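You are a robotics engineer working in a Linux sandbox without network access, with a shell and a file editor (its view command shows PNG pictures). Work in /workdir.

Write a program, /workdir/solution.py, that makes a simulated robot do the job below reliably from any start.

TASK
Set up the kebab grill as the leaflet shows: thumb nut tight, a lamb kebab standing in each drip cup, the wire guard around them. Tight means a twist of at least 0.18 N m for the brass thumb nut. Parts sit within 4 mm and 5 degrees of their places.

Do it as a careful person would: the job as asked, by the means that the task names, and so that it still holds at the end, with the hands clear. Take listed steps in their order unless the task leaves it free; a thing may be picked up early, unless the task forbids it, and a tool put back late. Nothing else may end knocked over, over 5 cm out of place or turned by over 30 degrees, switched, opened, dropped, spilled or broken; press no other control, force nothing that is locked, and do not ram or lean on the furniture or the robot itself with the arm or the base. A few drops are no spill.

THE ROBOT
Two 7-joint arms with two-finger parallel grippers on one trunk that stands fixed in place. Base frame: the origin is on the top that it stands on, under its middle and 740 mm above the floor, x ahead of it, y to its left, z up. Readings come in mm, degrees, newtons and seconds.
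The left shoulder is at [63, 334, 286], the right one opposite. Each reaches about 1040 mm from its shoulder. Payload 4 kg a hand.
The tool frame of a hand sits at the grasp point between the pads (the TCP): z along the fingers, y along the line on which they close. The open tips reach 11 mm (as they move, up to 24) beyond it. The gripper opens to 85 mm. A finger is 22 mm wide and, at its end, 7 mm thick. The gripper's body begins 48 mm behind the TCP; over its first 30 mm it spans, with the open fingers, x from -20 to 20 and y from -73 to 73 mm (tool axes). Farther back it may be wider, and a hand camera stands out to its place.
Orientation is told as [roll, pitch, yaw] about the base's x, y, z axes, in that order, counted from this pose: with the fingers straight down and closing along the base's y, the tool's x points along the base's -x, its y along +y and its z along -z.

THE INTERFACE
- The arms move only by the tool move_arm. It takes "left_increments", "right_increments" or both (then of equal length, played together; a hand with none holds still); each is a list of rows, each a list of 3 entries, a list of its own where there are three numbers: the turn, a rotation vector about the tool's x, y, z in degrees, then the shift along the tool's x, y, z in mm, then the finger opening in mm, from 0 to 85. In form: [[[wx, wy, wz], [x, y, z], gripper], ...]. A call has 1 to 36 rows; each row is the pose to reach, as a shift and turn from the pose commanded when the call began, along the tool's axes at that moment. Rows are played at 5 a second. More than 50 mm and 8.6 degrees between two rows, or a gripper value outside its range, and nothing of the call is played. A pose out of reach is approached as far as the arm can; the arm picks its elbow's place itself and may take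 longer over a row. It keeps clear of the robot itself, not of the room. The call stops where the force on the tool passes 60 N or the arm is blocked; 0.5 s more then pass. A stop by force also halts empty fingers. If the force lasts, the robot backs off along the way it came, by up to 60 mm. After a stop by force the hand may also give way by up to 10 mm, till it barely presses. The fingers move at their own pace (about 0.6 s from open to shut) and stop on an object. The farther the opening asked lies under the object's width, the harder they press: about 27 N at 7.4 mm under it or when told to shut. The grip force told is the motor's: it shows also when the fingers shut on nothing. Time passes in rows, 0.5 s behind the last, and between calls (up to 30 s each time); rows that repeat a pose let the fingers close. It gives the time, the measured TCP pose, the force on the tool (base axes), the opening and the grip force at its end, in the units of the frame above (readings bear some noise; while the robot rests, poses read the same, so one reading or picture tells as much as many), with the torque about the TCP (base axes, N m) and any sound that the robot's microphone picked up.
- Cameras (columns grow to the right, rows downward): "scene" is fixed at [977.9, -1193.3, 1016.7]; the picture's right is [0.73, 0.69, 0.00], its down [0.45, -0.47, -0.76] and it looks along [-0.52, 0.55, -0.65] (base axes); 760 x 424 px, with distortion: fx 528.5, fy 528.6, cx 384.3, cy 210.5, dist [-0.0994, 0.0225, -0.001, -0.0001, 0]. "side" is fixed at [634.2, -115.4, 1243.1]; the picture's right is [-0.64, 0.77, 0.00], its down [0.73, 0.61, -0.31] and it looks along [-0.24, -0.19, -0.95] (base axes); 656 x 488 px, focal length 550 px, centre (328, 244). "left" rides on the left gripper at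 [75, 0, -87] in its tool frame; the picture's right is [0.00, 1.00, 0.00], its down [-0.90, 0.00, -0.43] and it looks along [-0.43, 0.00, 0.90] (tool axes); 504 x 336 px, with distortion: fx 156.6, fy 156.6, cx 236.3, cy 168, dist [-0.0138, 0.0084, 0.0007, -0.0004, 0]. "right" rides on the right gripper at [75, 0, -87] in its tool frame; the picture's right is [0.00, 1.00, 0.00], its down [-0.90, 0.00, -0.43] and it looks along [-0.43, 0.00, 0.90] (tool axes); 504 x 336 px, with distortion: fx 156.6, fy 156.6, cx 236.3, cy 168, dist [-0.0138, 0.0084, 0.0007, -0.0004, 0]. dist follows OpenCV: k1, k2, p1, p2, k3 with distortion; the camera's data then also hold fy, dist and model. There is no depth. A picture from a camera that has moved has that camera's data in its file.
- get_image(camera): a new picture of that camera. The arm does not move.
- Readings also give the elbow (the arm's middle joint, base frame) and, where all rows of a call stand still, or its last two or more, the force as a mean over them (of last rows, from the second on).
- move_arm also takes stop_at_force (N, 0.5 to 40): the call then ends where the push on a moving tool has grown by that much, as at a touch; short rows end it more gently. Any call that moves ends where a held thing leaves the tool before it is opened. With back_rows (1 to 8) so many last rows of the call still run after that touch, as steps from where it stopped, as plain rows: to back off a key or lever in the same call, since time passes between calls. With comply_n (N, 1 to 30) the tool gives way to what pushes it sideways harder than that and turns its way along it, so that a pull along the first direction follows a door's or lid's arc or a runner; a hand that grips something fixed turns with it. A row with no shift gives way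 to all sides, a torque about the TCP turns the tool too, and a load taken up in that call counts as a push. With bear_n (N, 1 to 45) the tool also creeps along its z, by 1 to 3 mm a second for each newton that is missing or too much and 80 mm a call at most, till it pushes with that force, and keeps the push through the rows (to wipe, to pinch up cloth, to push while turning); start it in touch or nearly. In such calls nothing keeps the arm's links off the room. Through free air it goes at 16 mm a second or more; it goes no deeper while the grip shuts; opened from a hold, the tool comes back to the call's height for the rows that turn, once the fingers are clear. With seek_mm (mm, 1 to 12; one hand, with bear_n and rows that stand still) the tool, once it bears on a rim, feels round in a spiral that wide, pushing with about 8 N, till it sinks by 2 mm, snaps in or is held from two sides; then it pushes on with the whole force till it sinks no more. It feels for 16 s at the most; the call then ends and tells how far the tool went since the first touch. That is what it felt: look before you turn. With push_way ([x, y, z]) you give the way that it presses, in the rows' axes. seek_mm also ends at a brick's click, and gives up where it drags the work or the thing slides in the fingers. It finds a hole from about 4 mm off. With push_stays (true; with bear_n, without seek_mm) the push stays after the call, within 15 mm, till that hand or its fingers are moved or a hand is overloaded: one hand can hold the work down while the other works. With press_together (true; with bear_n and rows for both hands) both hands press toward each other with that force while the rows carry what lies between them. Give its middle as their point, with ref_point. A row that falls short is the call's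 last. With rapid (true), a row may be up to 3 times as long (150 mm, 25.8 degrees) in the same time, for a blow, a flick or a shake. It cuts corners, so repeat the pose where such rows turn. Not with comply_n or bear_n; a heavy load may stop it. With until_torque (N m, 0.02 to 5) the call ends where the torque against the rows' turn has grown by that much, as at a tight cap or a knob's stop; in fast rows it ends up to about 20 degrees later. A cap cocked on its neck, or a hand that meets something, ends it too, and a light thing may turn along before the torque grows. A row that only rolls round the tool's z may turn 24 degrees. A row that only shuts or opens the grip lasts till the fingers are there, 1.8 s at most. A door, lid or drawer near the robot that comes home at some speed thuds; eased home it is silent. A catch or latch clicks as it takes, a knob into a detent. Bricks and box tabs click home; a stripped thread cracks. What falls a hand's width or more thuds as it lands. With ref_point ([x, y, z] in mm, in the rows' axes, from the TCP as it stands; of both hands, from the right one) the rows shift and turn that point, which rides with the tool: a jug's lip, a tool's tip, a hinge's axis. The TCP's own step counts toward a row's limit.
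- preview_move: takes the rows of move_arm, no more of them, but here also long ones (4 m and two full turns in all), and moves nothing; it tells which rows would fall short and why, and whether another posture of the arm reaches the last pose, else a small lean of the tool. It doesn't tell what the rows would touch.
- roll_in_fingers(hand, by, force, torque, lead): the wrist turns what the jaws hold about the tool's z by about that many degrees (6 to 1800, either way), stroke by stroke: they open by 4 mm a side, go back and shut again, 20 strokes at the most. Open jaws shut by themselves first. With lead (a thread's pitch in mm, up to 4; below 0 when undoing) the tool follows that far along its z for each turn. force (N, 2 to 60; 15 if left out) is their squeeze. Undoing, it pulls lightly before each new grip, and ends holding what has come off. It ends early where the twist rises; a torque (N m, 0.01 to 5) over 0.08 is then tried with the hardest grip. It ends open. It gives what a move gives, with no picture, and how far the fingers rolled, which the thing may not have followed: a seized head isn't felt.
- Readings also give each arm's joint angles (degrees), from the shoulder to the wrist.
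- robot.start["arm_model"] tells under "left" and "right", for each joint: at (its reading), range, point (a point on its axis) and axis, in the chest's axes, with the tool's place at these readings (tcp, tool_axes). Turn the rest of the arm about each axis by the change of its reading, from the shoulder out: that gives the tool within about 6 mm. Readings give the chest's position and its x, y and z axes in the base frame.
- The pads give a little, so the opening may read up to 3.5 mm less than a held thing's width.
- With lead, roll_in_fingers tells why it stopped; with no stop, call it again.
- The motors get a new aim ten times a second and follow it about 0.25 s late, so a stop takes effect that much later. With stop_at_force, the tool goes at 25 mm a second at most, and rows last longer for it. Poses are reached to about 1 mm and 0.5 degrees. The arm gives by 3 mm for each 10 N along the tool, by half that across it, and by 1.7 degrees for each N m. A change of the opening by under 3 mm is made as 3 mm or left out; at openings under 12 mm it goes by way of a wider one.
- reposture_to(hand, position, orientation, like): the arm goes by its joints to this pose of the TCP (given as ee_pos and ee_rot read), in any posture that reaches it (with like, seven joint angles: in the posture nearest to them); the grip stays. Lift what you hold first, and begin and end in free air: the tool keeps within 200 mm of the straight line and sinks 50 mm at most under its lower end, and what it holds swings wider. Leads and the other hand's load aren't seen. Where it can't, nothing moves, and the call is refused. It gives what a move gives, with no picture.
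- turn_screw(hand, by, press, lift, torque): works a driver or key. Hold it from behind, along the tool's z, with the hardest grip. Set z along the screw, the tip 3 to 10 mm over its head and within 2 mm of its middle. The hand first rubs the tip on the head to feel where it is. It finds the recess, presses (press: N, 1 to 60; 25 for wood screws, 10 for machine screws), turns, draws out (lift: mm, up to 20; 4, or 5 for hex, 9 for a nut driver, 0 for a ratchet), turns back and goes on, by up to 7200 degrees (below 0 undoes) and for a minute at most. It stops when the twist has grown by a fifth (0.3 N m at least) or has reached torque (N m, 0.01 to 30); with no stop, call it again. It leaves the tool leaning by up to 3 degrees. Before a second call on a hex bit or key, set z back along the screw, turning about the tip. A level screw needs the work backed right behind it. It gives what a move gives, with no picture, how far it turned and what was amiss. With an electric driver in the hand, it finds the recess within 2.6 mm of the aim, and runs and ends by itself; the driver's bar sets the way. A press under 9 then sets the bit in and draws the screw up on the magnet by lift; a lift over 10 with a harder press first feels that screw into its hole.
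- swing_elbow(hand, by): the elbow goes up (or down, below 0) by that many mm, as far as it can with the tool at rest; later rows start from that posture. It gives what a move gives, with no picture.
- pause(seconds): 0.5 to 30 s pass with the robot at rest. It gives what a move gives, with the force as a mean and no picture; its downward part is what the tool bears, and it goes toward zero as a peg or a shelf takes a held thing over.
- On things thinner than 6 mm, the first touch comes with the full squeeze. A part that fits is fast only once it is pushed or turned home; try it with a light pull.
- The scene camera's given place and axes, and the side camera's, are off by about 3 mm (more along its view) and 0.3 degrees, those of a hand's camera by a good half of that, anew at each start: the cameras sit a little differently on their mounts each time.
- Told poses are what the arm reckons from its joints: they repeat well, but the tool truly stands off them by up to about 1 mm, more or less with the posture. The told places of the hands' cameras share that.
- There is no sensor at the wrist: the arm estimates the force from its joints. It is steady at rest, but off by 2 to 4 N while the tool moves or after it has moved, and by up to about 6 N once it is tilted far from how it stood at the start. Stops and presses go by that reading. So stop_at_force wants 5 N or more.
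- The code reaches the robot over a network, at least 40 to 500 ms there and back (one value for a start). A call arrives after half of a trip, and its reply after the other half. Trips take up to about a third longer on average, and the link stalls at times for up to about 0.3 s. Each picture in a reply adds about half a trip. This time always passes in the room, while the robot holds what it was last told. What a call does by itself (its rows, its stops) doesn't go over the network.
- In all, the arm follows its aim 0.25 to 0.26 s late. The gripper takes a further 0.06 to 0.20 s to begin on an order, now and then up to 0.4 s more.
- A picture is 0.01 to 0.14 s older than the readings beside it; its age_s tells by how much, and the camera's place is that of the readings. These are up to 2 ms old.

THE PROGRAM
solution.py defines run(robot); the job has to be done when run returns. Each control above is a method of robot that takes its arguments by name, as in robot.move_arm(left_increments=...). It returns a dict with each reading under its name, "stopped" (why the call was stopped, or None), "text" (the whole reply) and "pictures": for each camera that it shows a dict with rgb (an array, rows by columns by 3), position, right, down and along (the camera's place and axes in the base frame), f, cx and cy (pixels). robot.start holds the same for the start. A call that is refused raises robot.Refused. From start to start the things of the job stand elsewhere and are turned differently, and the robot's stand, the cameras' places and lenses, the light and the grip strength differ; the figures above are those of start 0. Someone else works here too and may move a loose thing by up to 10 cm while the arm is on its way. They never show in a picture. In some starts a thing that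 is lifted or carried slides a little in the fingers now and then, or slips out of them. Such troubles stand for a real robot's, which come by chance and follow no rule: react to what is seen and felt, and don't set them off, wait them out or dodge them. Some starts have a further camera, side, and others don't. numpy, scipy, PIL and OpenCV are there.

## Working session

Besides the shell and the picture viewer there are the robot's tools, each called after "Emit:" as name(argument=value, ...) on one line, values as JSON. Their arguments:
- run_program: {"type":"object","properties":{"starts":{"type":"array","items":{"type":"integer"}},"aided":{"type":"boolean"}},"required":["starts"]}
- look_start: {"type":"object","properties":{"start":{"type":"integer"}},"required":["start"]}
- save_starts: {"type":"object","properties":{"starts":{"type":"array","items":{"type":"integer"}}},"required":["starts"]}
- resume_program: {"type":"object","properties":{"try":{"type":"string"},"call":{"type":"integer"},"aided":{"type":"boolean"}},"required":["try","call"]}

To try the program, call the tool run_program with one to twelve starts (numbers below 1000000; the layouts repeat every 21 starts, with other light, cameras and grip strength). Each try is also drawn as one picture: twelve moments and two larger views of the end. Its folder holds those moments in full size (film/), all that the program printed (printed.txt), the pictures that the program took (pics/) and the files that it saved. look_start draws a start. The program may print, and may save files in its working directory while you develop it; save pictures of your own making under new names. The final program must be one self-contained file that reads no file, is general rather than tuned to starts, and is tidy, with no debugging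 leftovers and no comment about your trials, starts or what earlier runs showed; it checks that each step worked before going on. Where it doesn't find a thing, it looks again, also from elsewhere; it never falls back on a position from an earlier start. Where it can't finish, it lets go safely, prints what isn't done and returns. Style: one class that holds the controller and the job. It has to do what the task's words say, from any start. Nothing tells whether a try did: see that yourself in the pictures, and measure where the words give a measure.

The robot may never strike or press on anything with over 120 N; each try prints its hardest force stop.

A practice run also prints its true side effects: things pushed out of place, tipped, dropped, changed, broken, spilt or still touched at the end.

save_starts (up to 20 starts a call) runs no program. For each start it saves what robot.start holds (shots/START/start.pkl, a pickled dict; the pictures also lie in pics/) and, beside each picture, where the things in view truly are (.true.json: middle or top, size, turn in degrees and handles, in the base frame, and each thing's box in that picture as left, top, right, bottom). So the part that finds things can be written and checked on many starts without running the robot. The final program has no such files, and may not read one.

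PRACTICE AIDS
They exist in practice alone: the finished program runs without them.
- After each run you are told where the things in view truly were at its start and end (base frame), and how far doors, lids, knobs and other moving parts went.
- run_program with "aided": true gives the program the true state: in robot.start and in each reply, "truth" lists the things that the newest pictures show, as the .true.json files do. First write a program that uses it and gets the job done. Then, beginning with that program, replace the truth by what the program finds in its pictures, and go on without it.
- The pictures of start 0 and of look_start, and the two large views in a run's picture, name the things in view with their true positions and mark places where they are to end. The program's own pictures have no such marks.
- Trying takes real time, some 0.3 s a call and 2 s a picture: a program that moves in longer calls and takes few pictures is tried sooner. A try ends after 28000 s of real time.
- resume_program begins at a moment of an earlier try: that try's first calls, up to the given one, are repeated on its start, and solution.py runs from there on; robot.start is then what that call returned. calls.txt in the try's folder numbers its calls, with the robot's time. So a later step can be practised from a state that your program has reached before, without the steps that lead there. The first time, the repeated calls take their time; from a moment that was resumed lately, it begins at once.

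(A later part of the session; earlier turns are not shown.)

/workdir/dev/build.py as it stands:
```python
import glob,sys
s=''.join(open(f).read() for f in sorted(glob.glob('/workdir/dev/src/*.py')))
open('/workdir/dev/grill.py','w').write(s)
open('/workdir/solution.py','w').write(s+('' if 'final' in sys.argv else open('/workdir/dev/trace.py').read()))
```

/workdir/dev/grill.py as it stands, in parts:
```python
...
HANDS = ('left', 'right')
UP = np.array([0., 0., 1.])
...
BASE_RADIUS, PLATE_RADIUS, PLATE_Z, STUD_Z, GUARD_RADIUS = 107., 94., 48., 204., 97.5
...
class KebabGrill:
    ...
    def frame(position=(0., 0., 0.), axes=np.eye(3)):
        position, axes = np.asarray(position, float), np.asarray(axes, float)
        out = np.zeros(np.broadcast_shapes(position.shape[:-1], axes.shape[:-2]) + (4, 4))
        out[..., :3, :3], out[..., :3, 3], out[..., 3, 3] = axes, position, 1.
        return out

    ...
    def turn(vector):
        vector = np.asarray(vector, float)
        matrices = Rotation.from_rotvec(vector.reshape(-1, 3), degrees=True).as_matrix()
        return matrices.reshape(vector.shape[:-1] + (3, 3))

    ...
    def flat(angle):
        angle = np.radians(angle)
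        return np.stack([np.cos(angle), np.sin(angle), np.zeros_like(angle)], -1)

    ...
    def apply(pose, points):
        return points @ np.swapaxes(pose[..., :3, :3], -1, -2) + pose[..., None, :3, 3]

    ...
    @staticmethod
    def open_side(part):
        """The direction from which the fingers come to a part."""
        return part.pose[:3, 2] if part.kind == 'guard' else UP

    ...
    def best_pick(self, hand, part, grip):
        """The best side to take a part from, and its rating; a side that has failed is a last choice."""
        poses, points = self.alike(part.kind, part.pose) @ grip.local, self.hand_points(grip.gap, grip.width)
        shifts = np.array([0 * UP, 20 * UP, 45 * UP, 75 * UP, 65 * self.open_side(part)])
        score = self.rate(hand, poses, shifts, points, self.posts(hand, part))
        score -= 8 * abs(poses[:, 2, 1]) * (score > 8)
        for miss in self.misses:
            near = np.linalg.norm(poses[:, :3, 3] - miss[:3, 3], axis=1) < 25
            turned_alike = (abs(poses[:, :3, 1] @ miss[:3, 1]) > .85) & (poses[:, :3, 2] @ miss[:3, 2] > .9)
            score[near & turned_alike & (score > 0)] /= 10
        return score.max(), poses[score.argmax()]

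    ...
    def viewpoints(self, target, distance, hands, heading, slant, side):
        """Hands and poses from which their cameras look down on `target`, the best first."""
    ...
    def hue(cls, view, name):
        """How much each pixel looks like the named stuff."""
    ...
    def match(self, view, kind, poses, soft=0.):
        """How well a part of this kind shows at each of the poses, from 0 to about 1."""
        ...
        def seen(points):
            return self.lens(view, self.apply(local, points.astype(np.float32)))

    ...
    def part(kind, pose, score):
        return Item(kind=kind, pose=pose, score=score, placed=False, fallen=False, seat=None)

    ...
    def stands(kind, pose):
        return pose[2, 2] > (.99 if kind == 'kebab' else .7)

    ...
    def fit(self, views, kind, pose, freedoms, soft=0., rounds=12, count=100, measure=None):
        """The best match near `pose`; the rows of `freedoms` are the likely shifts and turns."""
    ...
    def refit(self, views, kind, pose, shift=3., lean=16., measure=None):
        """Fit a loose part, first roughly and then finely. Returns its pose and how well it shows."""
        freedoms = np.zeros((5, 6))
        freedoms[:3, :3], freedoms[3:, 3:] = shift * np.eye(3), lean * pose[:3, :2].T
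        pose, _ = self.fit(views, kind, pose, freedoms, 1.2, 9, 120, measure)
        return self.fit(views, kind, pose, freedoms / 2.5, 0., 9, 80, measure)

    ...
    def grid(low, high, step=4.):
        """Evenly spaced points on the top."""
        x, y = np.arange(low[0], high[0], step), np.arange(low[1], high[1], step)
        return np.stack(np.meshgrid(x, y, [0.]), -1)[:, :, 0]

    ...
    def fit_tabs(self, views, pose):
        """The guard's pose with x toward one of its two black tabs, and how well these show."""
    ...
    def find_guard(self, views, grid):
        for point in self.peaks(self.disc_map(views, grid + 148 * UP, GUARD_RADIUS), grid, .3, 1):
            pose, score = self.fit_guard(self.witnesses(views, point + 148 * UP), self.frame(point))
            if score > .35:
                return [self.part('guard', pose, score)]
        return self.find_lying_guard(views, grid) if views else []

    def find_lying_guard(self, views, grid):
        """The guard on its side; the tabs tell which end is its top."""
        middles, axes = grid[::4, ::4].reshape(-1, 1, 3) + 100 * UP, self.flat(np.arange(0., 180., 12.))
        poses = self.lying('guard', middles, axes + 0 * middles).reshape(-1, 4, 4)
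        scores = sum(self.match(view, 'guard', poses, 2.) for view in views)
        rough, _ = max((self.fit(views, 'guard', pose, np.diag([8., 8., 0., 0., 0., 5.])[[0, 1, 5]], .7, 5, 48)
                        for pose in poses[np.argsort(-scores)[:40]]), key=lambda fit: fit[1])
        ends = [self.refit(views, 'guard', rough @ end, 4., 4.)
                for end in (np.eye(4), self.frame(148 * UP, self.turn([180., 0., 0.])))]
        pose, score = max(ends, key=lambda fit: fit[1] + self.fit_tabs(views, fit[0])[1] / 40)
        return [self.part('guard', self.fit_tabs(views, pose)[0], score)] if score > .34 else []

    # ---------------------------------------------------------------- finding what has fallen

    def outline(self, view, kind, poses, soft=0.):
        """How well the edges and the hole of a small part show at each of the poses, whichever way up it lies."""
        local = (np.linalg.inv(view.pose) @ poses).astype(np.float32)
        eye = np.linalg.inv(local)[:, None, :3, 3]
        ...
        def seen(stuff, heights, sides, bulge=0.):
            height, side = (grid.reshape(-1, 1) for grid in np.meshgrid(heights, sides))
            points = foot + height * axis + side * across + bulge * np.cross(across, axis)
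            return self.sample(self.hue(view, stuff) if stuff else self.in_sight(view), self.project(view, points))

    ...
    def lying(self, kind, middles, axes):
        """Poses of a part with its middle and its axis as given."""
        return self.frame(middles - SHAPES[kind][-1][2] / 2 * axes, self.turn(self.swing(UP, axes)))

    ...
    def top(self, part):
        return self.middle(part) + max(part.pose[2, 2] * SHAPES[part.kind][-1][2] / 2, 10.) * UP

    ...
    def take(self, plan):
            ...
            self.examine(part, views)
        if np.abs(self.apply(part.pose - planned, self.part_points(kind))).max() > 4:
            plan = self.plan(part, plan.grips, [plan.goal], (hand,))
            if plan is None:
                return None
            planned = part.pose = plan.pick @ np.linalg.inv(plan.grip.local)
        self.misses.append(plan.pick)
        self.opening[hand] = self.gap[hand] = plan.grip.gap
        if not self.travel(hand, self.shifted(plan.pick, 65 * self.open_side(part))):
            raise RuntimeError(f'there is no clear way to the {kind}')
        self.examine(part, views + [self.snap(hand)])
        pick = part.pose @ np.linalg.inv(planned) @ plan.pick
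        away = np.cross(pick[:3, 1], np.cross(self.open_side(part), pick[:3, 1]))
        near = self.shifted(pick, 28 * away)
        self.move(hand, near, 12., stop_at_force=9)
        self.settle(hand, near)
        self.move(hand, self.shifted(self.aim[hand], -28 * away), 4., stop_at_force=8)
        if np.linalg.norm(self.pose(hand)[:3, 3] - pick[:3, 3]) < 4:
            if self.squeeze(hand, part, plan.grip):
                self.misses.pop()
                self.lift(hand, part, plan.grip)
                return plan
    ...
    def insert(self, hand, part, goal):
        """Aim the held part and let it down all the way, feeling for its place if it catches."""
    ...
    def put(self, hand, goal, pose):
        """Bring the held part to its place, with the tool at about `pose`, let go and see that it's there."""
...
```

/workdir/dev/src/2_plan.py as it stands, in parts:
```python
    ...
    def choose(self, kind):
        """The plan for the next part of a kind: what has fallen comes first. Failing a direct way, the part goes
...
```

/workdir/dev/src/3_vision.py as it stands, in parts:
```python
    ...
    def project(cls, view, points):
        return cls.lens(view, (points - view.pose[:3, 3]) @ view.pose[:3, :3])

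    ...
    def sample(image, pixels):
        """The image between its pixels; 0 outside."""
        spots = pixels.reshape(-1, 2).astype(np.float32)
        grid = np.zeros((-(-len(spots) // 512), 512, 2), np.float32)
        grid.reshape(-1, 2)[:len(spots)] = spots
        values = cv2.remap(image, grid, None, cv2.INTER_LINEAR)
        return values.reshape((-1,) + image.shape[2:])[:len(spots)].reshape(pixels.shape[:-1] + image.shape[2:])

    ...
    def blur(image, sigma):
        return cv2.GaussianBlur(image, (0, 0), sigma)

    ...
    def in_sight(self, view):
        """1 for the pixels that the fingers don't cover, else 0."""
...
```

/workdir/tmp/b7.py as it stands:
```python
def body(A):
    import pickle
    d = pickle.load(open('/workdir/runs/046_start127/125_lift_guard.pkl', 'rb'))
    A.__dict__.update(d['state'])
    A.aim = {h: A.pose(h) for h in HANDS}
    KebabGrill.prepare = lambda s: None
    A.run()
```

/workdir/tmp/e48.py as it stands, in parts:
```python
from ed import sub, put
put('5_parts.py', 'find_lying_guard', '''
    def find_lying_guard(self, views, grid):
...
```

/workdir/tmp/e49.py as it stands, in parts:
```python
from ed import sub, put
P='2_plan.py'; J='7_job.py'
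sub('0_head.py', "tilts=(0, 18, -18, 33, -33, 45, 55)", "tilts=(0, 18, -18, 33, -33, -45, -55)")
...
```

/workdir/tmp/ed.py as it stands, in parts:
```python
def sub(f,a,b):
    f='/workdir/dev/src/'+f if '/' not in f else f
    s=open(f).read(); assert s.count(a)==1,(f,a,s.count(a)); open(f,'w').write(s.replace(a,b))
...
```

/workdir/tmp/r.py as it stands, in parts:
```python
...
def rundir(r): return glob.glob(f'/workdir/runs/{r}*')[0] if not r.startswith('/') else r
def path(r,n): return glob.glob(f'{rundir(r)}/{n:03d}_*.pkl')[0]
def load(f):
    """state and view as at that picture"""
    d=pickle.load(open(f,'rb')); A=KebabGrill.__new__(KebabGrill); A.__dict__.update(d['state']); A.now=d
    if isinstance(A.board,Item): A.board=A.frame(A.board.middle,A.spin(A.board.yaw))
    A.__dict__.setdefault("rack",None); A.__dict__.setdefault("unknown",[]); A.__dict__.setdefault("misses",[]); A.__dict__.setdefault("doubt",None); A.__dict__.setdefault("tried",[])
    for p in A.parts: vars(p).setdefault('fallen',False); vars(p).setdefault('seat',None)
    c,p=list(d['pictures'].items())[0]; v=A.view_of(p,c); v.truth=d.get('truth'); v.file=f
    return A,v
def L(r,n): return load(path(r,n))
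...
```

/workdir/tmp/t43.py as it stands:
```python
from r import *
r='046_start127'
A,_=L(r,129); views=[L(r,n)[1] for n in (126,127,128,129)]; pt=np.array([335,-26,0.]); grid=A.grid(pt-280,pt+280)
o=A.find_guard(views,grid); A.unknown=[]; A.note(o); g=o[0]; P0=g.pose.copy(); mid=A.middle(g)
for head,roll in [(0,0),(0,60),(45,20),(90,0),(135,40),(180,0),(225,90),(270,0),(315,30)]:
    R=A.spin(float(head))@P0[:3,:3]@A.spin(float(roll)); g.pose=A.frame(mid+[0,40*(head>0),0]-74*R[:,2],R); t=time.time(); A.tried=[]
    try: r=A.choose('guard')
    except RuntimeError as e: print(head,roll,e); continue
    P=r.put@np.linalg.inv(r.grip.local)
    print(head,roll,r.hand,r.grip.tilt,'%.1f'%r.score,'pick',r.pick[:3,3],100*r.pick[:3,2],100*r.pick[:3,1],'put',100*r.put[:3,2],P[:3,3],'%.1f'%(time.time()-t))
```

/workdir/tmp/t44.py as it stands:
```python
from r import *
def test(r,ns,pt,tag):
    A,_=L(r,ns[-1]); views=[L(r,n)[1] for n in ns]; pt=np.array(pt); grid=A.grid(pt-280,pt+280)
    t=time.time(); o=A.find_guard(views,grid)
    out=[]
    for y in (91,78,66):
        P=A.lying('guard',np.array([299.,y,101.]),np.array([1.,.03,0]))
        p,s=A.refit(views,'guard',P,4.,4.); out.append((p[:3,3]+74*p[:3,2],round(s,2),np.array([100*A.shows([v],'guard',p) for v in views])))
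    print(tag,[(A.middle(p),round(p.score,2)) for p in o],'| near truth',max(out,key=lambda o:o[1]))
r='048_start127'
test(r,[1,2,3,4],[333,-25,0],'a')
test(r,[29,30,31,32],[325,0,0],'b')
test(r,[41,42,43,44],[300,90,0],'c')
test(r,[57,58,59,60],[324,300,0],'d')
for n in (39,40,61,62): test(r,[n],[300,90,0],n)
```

View /workdir/tmp/a.png

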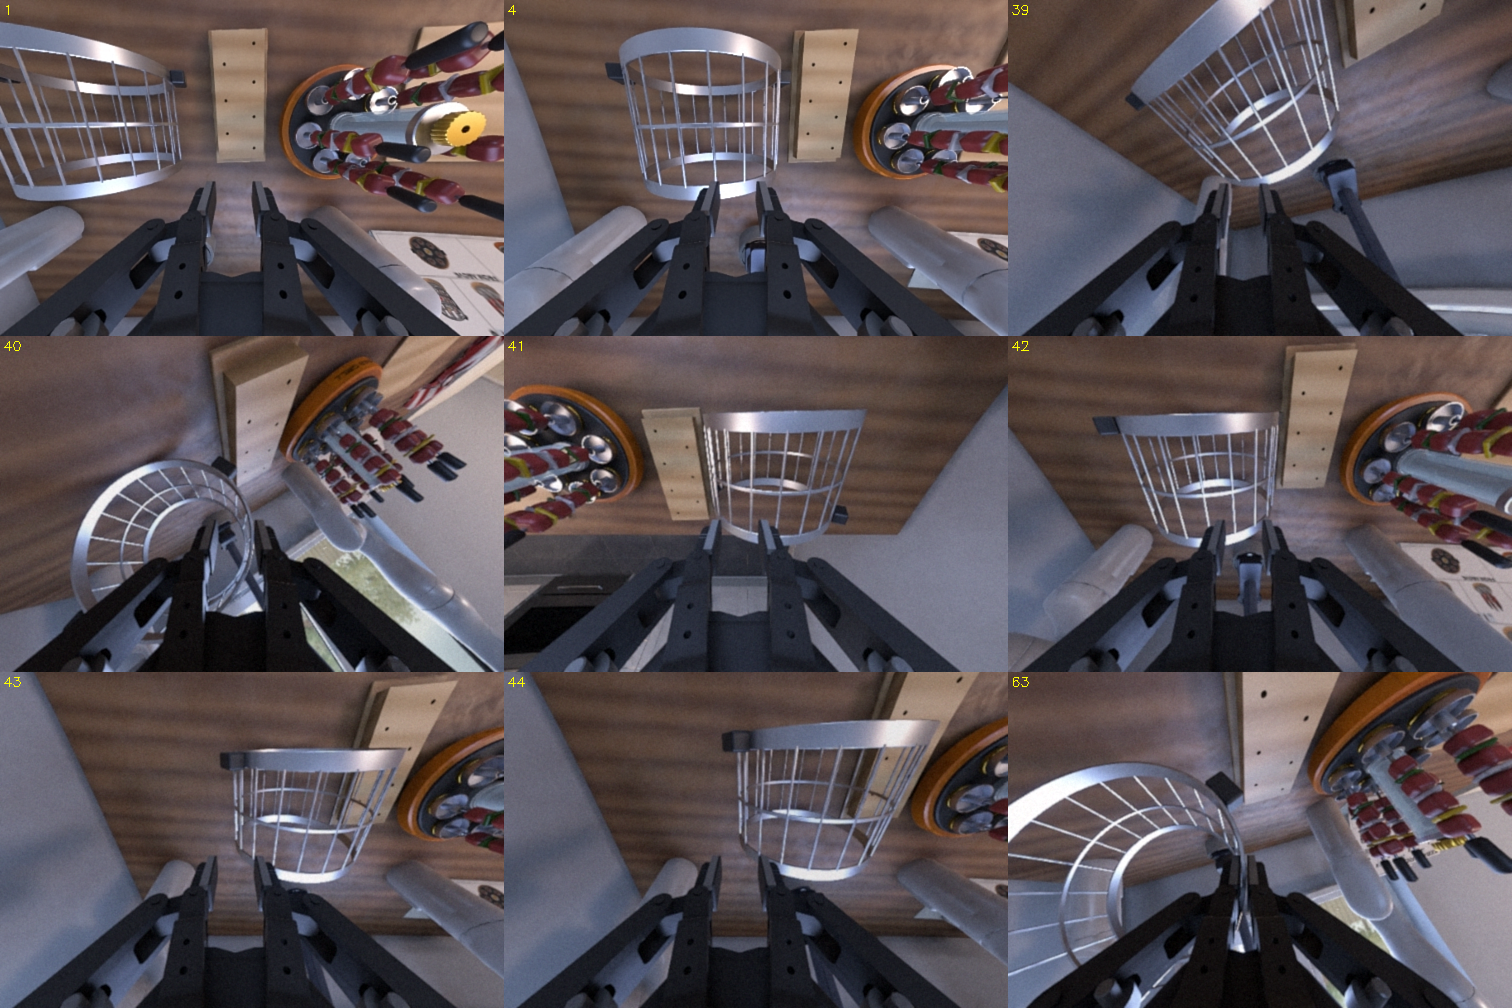

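```bash
cd /workdir/tmp; cat > t45.py <<'EOF'
from r import *
S=[('048_start127',[1,2,3,4],[333,-25,0],91),('048_start127',[29,30,31,32],[325,0,0],91),('048_start127',[41,42,43,44],[300,90,0],67),('048_start127',[57,58,59,60],[324,300,0],67),
('046_start127',[126,127,128,129],[335,-26,0],91),('046_start127',[152,153,154,155],[325,0,0],91),('046_start127',[170,171,172,173],[325,300,0],91)]
for r,ns,pt,y in S:
  A,_=L(r,ns[-1]); views=[L(r,n)[1] for n in ns]
  for off in (0,7):
    p=np.array(pt)+off; grid=A.grid(p-280,p+280); t=time.time()
    middles, axes = grid[::4, ::4].reshape(-1, 1, 3) + 100 * UP, A.flat(np.arange(0., 180., 12.)+off)
    poses = A.lying('guard', middles, axes + 0 * middles).reshape(-1, 4, 4)
    mid=poses[:,:3,3]+74*poses[:,:3,2]; good=(np.hypot(mid[:,0]-299,mid[:,1]-y)<16)&(abs(poses[:,0,2])>.98)
    def rank(s): return int(np.flatnonzero(good[np.argsort(-s)])[0])
    out=[]
    for soft in (2.,3.5):
        m=np.array([A.match(v,'guard',poses,soft) for v in views]); out+=[rank(m.sum(0))]
    m=np.array([A.match(v,'guard',poses,2.) for v in views]).mean(0)
    ring=np.vstack([GUARD_RADIUS*A.flat(np.arange(0,360,12.))+z*UP for z in (6,140)])
    for stuff,sg in (('steel',1),('warmth',-1),('light',1)):
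        def f(v):
            h=sg*A.hue(v,stuff); im=(A.blur(h,2.)-A.blur(h,9.))*A.in_sight(v); im=np.tanh(im/im.std()/1.5).astype(np.float32)
            return A.sample(im,A.project(v,A.apply(poses,ring))).mean(1)
        s=np.mean([f(v) for v in views],0); out+=[stuff,rank(s),rank(m+.5*s),rank(m+s)]
    print(ns[0],off,out,'%.0f'%(time.time()-t))
EOF
timeout 500 python t45.py; grep -n "def hue" -A22 ../dev/src/3_vision.py
```

```text
1 0 [231, 122, 'steel', 0, 0, 0, 'warmth', 0, 0, 0, 'light', 0, 2, 0] 13
1 7 [11, 31, 'steel', 0, 0, 0, 'warmth', 0, 0, 0, 'light', 0, 0, 0] 13
29 0 [0, 6, 'steel', 0, 0, 0, 'warmth', 0, 0, 0, 'light', 0, 0, 0] 13
29 7 [403, 695, 'steel', 0, 8, 4, 'warmth', 0, 9, 0, 'light', 2, 15, 5] 13
41 0 [871, 272, 'steel', 0, 3, 0, 'warmth', 0, 1, 0, 'light', 1, 10, 3] 13
41 7 [1, 6, 'steel', 0, 0, 0, 'warmth', 0, 0, 0, 'light', 0, 0, 0] 14
57 0 [0, 0, 'steel', 2, 0, 0, 'warmth', 0, 0, 0, 'light', 6, 0, 0] 15
57 7 [5, 13, 'steel', 0, 3, 3, 'warmth', 0, 0, 0, 'light', 2, 7, 10] 16
126 0 [1, 10, 'steel', 0, 0, 0, 'warmth', 0, 0, 0, 'light', 0, 0, 0] 17
126 7 [38, 45, 'steel', 0, 0, 0, 'warmth', 0, 0, 0, 'light', 0, 0, 0] 15
152 0 [0, 0, 'steel', 0, 0, 0, 'warmth', 0, 0, 0, 'light', 0, 0, 0] 14
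152 7 [354, 612, 'steel', 0, 10, 3, 'warmth', 0, 11, 0, 'light', 2, 28, 6] 14
170 0 [0, 0, 'steel', 1, 0, 0, 'warmth', 0, 0, 0, 'light', 2, 0, 0] 14
170 7 [37, 45, 'steel', 2, 8, 2, 'warmth', 0, 1, 1, 'light', 3, 13, 7] 13
```

```bash
cd /workdir/tmp; cat > e50.py <<'EOF'
from ed import sub, put
P='2_plan.py'; J='7_job.py'
put('5_parts.py', 'find_lying_guard', '''
    def find_lying_guard(self, views, grid):
        """The guard on its side, by its two steel bands; the tabs tell which end is its top."""
        middles, axes = grid[::4, ::4].reshape(-1, 1, 3) + 100 * UP, self.flat(np.arange(0., 180., 12.))
        poses, scores = self.lying('guard', middles, axes + 0 * middles).reshape(-1, 4, 4), 0.
        bands = np.vstack([GUARD_RADIUS * self.flat(np.arange(0., 360., 12.)) + z * UP for z in (6., 140.)])
        for view in views:
            warmth, pixels = self.hue(view, 'warmth'), self.project(view, self.apply(poses, bands))
            cool = (self.blur(warmth, 9.) - self.blur(warmth, 2.)) * self.in_sight(view)
            scores += self.sample(np.tanh(cool / cool.std() / 1.5), pixels).mean(axis=1)
        rough, _ = max((self.refit(views, 'guard', pose, 7., 6.) for pose in poses[np.argsort(-scores)[:10]]),
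                       key=lambda fit: fit[1])
        ends = [self.refit(views, 'guard', rough @ end, 4., 4.)
                for end in (np.eye(4), self.frame(148 * UP, self.turn([180., 0., 0.])))]
        pose, score = max(ends, key=lambda fit: fit[1] + self.fit_tabs(views, fit[0])[1] / 40)
        return [self.part('guard', self.fit_tabs(views, pose)[0], score)] if score > .32 else []
''')
put(P, 'open_side', '''
    def standoff(self, part):
        """The shift from a grip to where the hand waits for it: upward, or off the mouth of a lying guard."""
        return 105 * part.pose[:3, 2] if part.kind == 'guard' and not self.stands('guard', part.pose) else 65 * UP
''')
sub(P, "65 * self.open_side(part)])", "self.standoff(part)])")
sub(J, "65 * self.open_side(part))):", "self.standoff(part))):")
sub(J, "        away = np.cross(pick[:3, 1], np.cross(self.open_side(part), pick[:3, 1]))\n",
       "        away = np.cross(pick[:3, 1], np.cross(self.standoff(part), pick[:3, 1])) / np.linalg.norm(self.standoff(part))\n")
EOF
python e50.py; cd ..; python dev/build.py; cd tmp; python t44.py | cut -c1-70; python t42.py; python t43.py; awk 'length>120' ../dev/grill.py
```

```text
a [(array([299.2,  90.8, 102.4]), np.float64(0.44))] | near truth (arr
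b [(array([299. ,  90.3, 101.7]), np.float64(0.39))] | near truth (arr
c [(array([299.5,  67.3, 103.1]), np.float64(0.38))] | near truth (arr
d [(array([299. ,  66.9, 101.6]), np.float64(0.38))] | near truth (arr
39 [] | near truth (array([300. ,  88.5, 104. ]), np.float64(0.24), ar
40 [] | near truth (array([298.2,  71.2,  98.7]), np.float64(0.41), ar
61 [(array([299.1,  68.1, 102.3]), np.float64(0.35))] | near truth (ar
62 [] | near truth (array([300.3,  67.7, 102.3]), np.float64(0.41), ar
a [(array([299.1,  91.6, 102.1]), array([100. ,   1.9,   0.2]), array([  1.9, -99.4, -10.5]), np.float64(0.46))] 3.8
right -55 3.1682400008419087 pick [366.4 156.6 176.5] [-58.3  56.4 -58.5] [  1.5 -71.2 -70.2] put [274.3 177.7 142.7] [ 81.9  -2.  -57.4] [280.  80.   0.] 0.0 1.4
b [(array([299.3,  90.2, 101. ]), array([100. ,   2.2,   0.1]), array([  2.2, -99.4, -10.5]), np.float64(0.41))] 3.7
c [] 3.6
d [] 3.8
e [(array([298.5,  90.3, 101.9]), array([100. ,   2.1,   0.3]), array([  2.1, -97.8, -20.8]), np.float64(0.37))] 3.7
f [] 3.9
g [] 3.8
h [] 3.7
i [] 3.9
0 0 right -55 3.2 pick [366.4 156.6 176.5] [-58.3  56.4 -58.5] [  1.5 -71.2 -70.2] put [ 81.9  -2.  -57.4] [280.  80.   0.] 1.4
0 60 right -55 8.9 pick [369.6  -4.8 107.4] [-57.2   1.4 -82. ] [  1.9 -99.9  -3. ] put [-67.7  46.1 -57.4] [380.  80.   0.] 2.7
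45 20 left -45 5.3 pick [415.2 117.7 132.3] [-37.9 -61.5 -69.2] [ 70.3 -67.8  21.7] put [ 53.   46.8 -70.7] [380.  80.   0.] 0.5
90 0 no hand gets a grip on a guard
135 40 no hand gets a grip on a guard
180 0 no hand gets a grip on a guard
225 90 left -45 4.9 pick [319.3  14.2 121.5] [ 54.3  45.6 -70.5] [-71.6  69.  -10.5] put [-24.2 -66.4 -70.7] [380.  80.   0.] 0.6
270 0 right -55 5.4 pick [222.6  61.6 161.5] [-45.1  56.4 -69.2] [-84.3  -1.4  53.8] put [-71.9  39.2 -57.4] [280.  80.   0.] 1.9
315 30 right -18 13.3 pick [283.5  11.6 110.5] [-69.4  65.  -31.1] [-69.3 -71.9   4.4] put [ 30.6  -4.6 -95.1] [280.  80.   0.] 1.1
```

```bash
cd /workdir/tmp; python - <<'EOF'
from ed import sub
sub('2_plan.py', "return 105 * part", "return 90 * part")
EOF
cd ..; python dev/build.py; mkdir -p /tmp/old; cat dev/src_045/*.py > /tmp/old/grill_old.py; cd tmp; cat > t46.py <<'EOF'
from r import *
sys.path.insert(0,'/tmp/old'); import grill_old
n=0
for r in ('046_start132','046_start129','046_start131'):
    fs=sorted(glob.glob(rundir(r)+'/*_take_*.pkl')); seen=set()
    for f in fs:
        kind=f[:-4].split('_')[-1]
        if kind in seen: continue
        seen.add(kind); res=[]
        for K in (KebabGrill,grill_old.KebabGrill):
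            A,v=load(f); A.__class__=K; A.unknown=[]; t=time.time(); p=A.choose(kind); sp=A.viewpoints(A.top(p.part),200.,HANDS,0.,20.,None)
            res.append((p.hand,p.pick,p.put,sp[0].pose,time.time()-t))
        print(r,kind,res[0][0]==res[1][0] and all(np.allclose(a,b) for a,b in zip(res[0][1:4],res[1][1:4])),'%.1f %.1f'%(res[0][4],res[1][4]))
EOF
python t46.py; cd ..; python tmp/exp.py tmp/b7.py
```

```text
046_start132 ring True 0.3 0.3
046_start132 tube True 1.8 1.4
046_start132 cap True 0.2 0.1
046_start132 nut True 0.2 0.2
046_start132 cup True 0.7 0.7
046_start132 kebab True 0.4 0.4
046_start132 guard True 0.2 0.2
046_start129 ring True 0.5 0.5
046_start129 tube True 0.2 0.2
046_start129 cap True 0.2 0.2
046_start129 nut True 0.3 0.2
046_start129 cup True 0.8 0.8
046_start129 kebab True 0.3 0.3
046_start129 guard True 0.2 0.2
046_start131 ring True 0.7 0.7
046_start131 tube True 0.2 0.1
046_start131 cap True 0.6 0.5
046_start131 nut True 0.9 0.8
046_start131 cup True 0.7 0.7
046_start131 kebab True 0.5 0.4
046_start131 guard True 0.1 0.1
```

Emit:
resume_program(try="046_start127", call=596, aided=true)

```text
start 127: the program ran to its end; ended at 1526 s after 85 calls; force stops 0; side effects: kebab0 broken; kebab3 broken; picture: runs/049_start127/film.png
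truly, at the start (base frame, mm): orange grill base middle [295.0, -300.0, 102.0], turned 90.0 degrees; ceramic ring middle [194.0, -484.0, 9.0], turned -20.0 degrees; glass tube middle [186.0, -611.0, 65.0], turned 93.0 degrees; tube cap middle [282.0, -503.0, 17.0], turned 93.0 degrees; drip cup middle [400.0, -792.0, 17.0], turned 35.0 degrees; lamb kebab middle [433.0, -129.0, 100.0], turned 90.0 degrees; drip cup middle [463.0, -644.0, 27.0], turned -145.0 degrees; lamb kebab middle [373.0, -132.0, 100.0], turned 140.0 degrees; drip cup middle [425.0, -553.0, 27.0], turned 90.0 degrees; lamb kebab middle [313.0, -129.0, 100.0], turned -170.0 degrees; drip cup middle [487.0, -486.0, 18.0], turned 163.0 degrees; lamb kebab middle [257.0, -133.0, 100.0], turned -120.0 degrees; drip cup middle [296.0, -703.0, 27.0], turned 84.0 degrees; lamb kebab middle [407.0, -81.0, 100.0], turned -70.0 degrees; drip cup middle [246.0, -794.0, 17.0], turned -96.0 degrees; lamb kebab middle [347.0, -77.0, 100.0], turned -20.0 degrees
truly, at the end (base frame, mm): orange grill base middle [295.0, -300.0, 102.0], turned 90.0 degrees; ceramic ring middle [296.0, -300.0, 56.0], turned -80.0 degrees; glass tube middle [295.0, -301.0, 123.0], turned 13.0 degrees; tube cap middle [294.0, -300.0, 189.0], turned -127.0 degrees; drip cup middle [234.0, -330.0, 65.0], turned 100.0 degrees; lamb kebab middle [344.0, -246.0, 148.0], turned 40.0 degrees; drip cup middle [338.0, -246.0, 65.0], turned -162.0 degrees; lamb kebab middle [340.0, -356.0, 148.0], turned 110.0 degrees; drip cup middle [364.0, -301.0, 65.0], turned 161.0 degrees; lamb kebab middle [361.0, -302.0, 148.0], turned 110.0 degrees; drip cup middle [280.0, -233.0, 65.0], turned -129.0 degrees; lamb kebab middle [235.0, -265.0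, 148.0], turned -50.0 degrees; drip cup middle [234.0, -270.0, 65.0], turned -36.0 degrees; lamb kebab middle [279.0, -236.0, 148.0], turned -105.0 degrees; drip cup middle [280.0, -367.0, 65.0], turned -50.0 degrees; lamb kebab middle [277.0, -363.0, 148.0], turned 160.0 degrees
```

```bash
cd /workdir; cut -c1-220 runs/049_start127/log.txt | grep -v 'track\|lean '
```

```text
[1348|0] -- unload 0 guard[333.1 -24.8  45.9]/1
[1368|2] seated 6 kebab[ 233.3 -330.6   58. ]/4 [0. 0. 0.] [66.] 
[1377|3] seated 8 kebab[ 279.9 -367.3   58. ]/3 [0. 0. 0.] [71.] 
[1386|3] seated 10 kebab[ 337.  -352.9   58. ]/3 [0. 0. 0.] [65.] 
[1395|4] seated 12 kebab[ 364.2 -299.1   58. ]/3 [0. 0. 0.] [64.] 
[1395|8] -- search [332.9 -25.4 119.9] 12 fallen [] missing []
[1427|9] -- search [ 295.6 -299.3    0. ] 16 fallen [] missing []
[1427|10] wander 7
[1433|11] examine [17] guard[224.9  90.2 102.3]/90 moved [-0.4  0.4  0. ] [28.]
[1437|11] examine [17, 18] guard[225.   90.9 102.3]/90 moved [0.1 0.7 0. ] [27. 48.]
[1447|12] hold 19 foot moved [ 0.8 -5.1 -1.3] turned [1.3 0.1 1.3] 36  
[1447|12] take ok op 4.8 F [0.7, -0.5, 0.3] stop 
[1464|12] -- set_down 19 guard[373.5  81.2   4.4]/2
[1476|12] examine [20] guard[375.6  76.6   0. ]/0 moved [ 2.2 -4.6 -4.4] [66.]
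[1479|12] examine [20, 21] guard[374.7  76.2   0. ]/0 moved [-1.  -0.3  0. ] [65. 62.]
[1489|13] hold 22 foot moved [ 2.5 -0.3  1.6] turned [-0.5 -0.7  0. ] 44  
[1489|13] take ok op 3.2 F [0.7, 0.7, -2.6] stop 
[1494|13] hold 23 foot moved [-1.7 -0.2 -1.2] turned [ 0.1 -0.5  0. ] 42  
[1514|14] lower height 1.0 op 2.8 F [-0.1, 0.1, -1.2] stop stopped in row 14 (right han 
[1519|14] seated 24 guard[ 294.9 -300.7   40. ]/0 [-0.2 -0.7  0. ] [47.] 
[1526|14] END ring:0 tube:0 cap:0 nut:0 cup:0 kebab:0 guard:0
```

```bash
cd /workdir; cp -r dev/src dev/src_049; python dev/build.py final; python -m pyflakes solution.py 2>&1 | head; wc -l solution.py; awk 'length>120' solution.py | wc -l; grep -nE "pickle|open\(|truth|print\(|^class |^def " solution.py; grep -n "def squeeze" -A16 solution.py; cp solution.py dev/final_050.py
```

```text
python3.13: No module named pyflakes
2166 solution.py
0
105:class KebabGrill:
2155:            print(f'Not done: {left} ({error})')
2165:def run(robot):
1717:    def squeeze(self, hand, part, grip):
1718-        """Shut the fingers on a part, in steps of (opening, force that is enough). A kebab must not be crushed:
1719-        its handle is gripped once nothing wider is in the way, and a strong gripper is asked for less."""
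1720-        if grip.shut is None:
1721-            steps = [(opening, 6.) for opening in np.arange(30., 16., -3.1)]
1722-        elif part.kind == 'kebab':
1723-            steps = [(19., 6.), (grip.shut - 2.8 * (self.strength < 31), 0.)]
1724-        else:
1725-            steps = [(grip.shut, 0.)]
1726-        for opening, enough in steps:
1727-            self.fingers(hand, opening)
1728-            self.strength = max(self.strength, self.now[hand + '_grasp_force'])
1729-            if self.now[hand + '_grasp_force'] > enough:
1730-                break
1731-        return self.holds(hand, grip)
1732-
1733-    def check_hold(self, hand):
```

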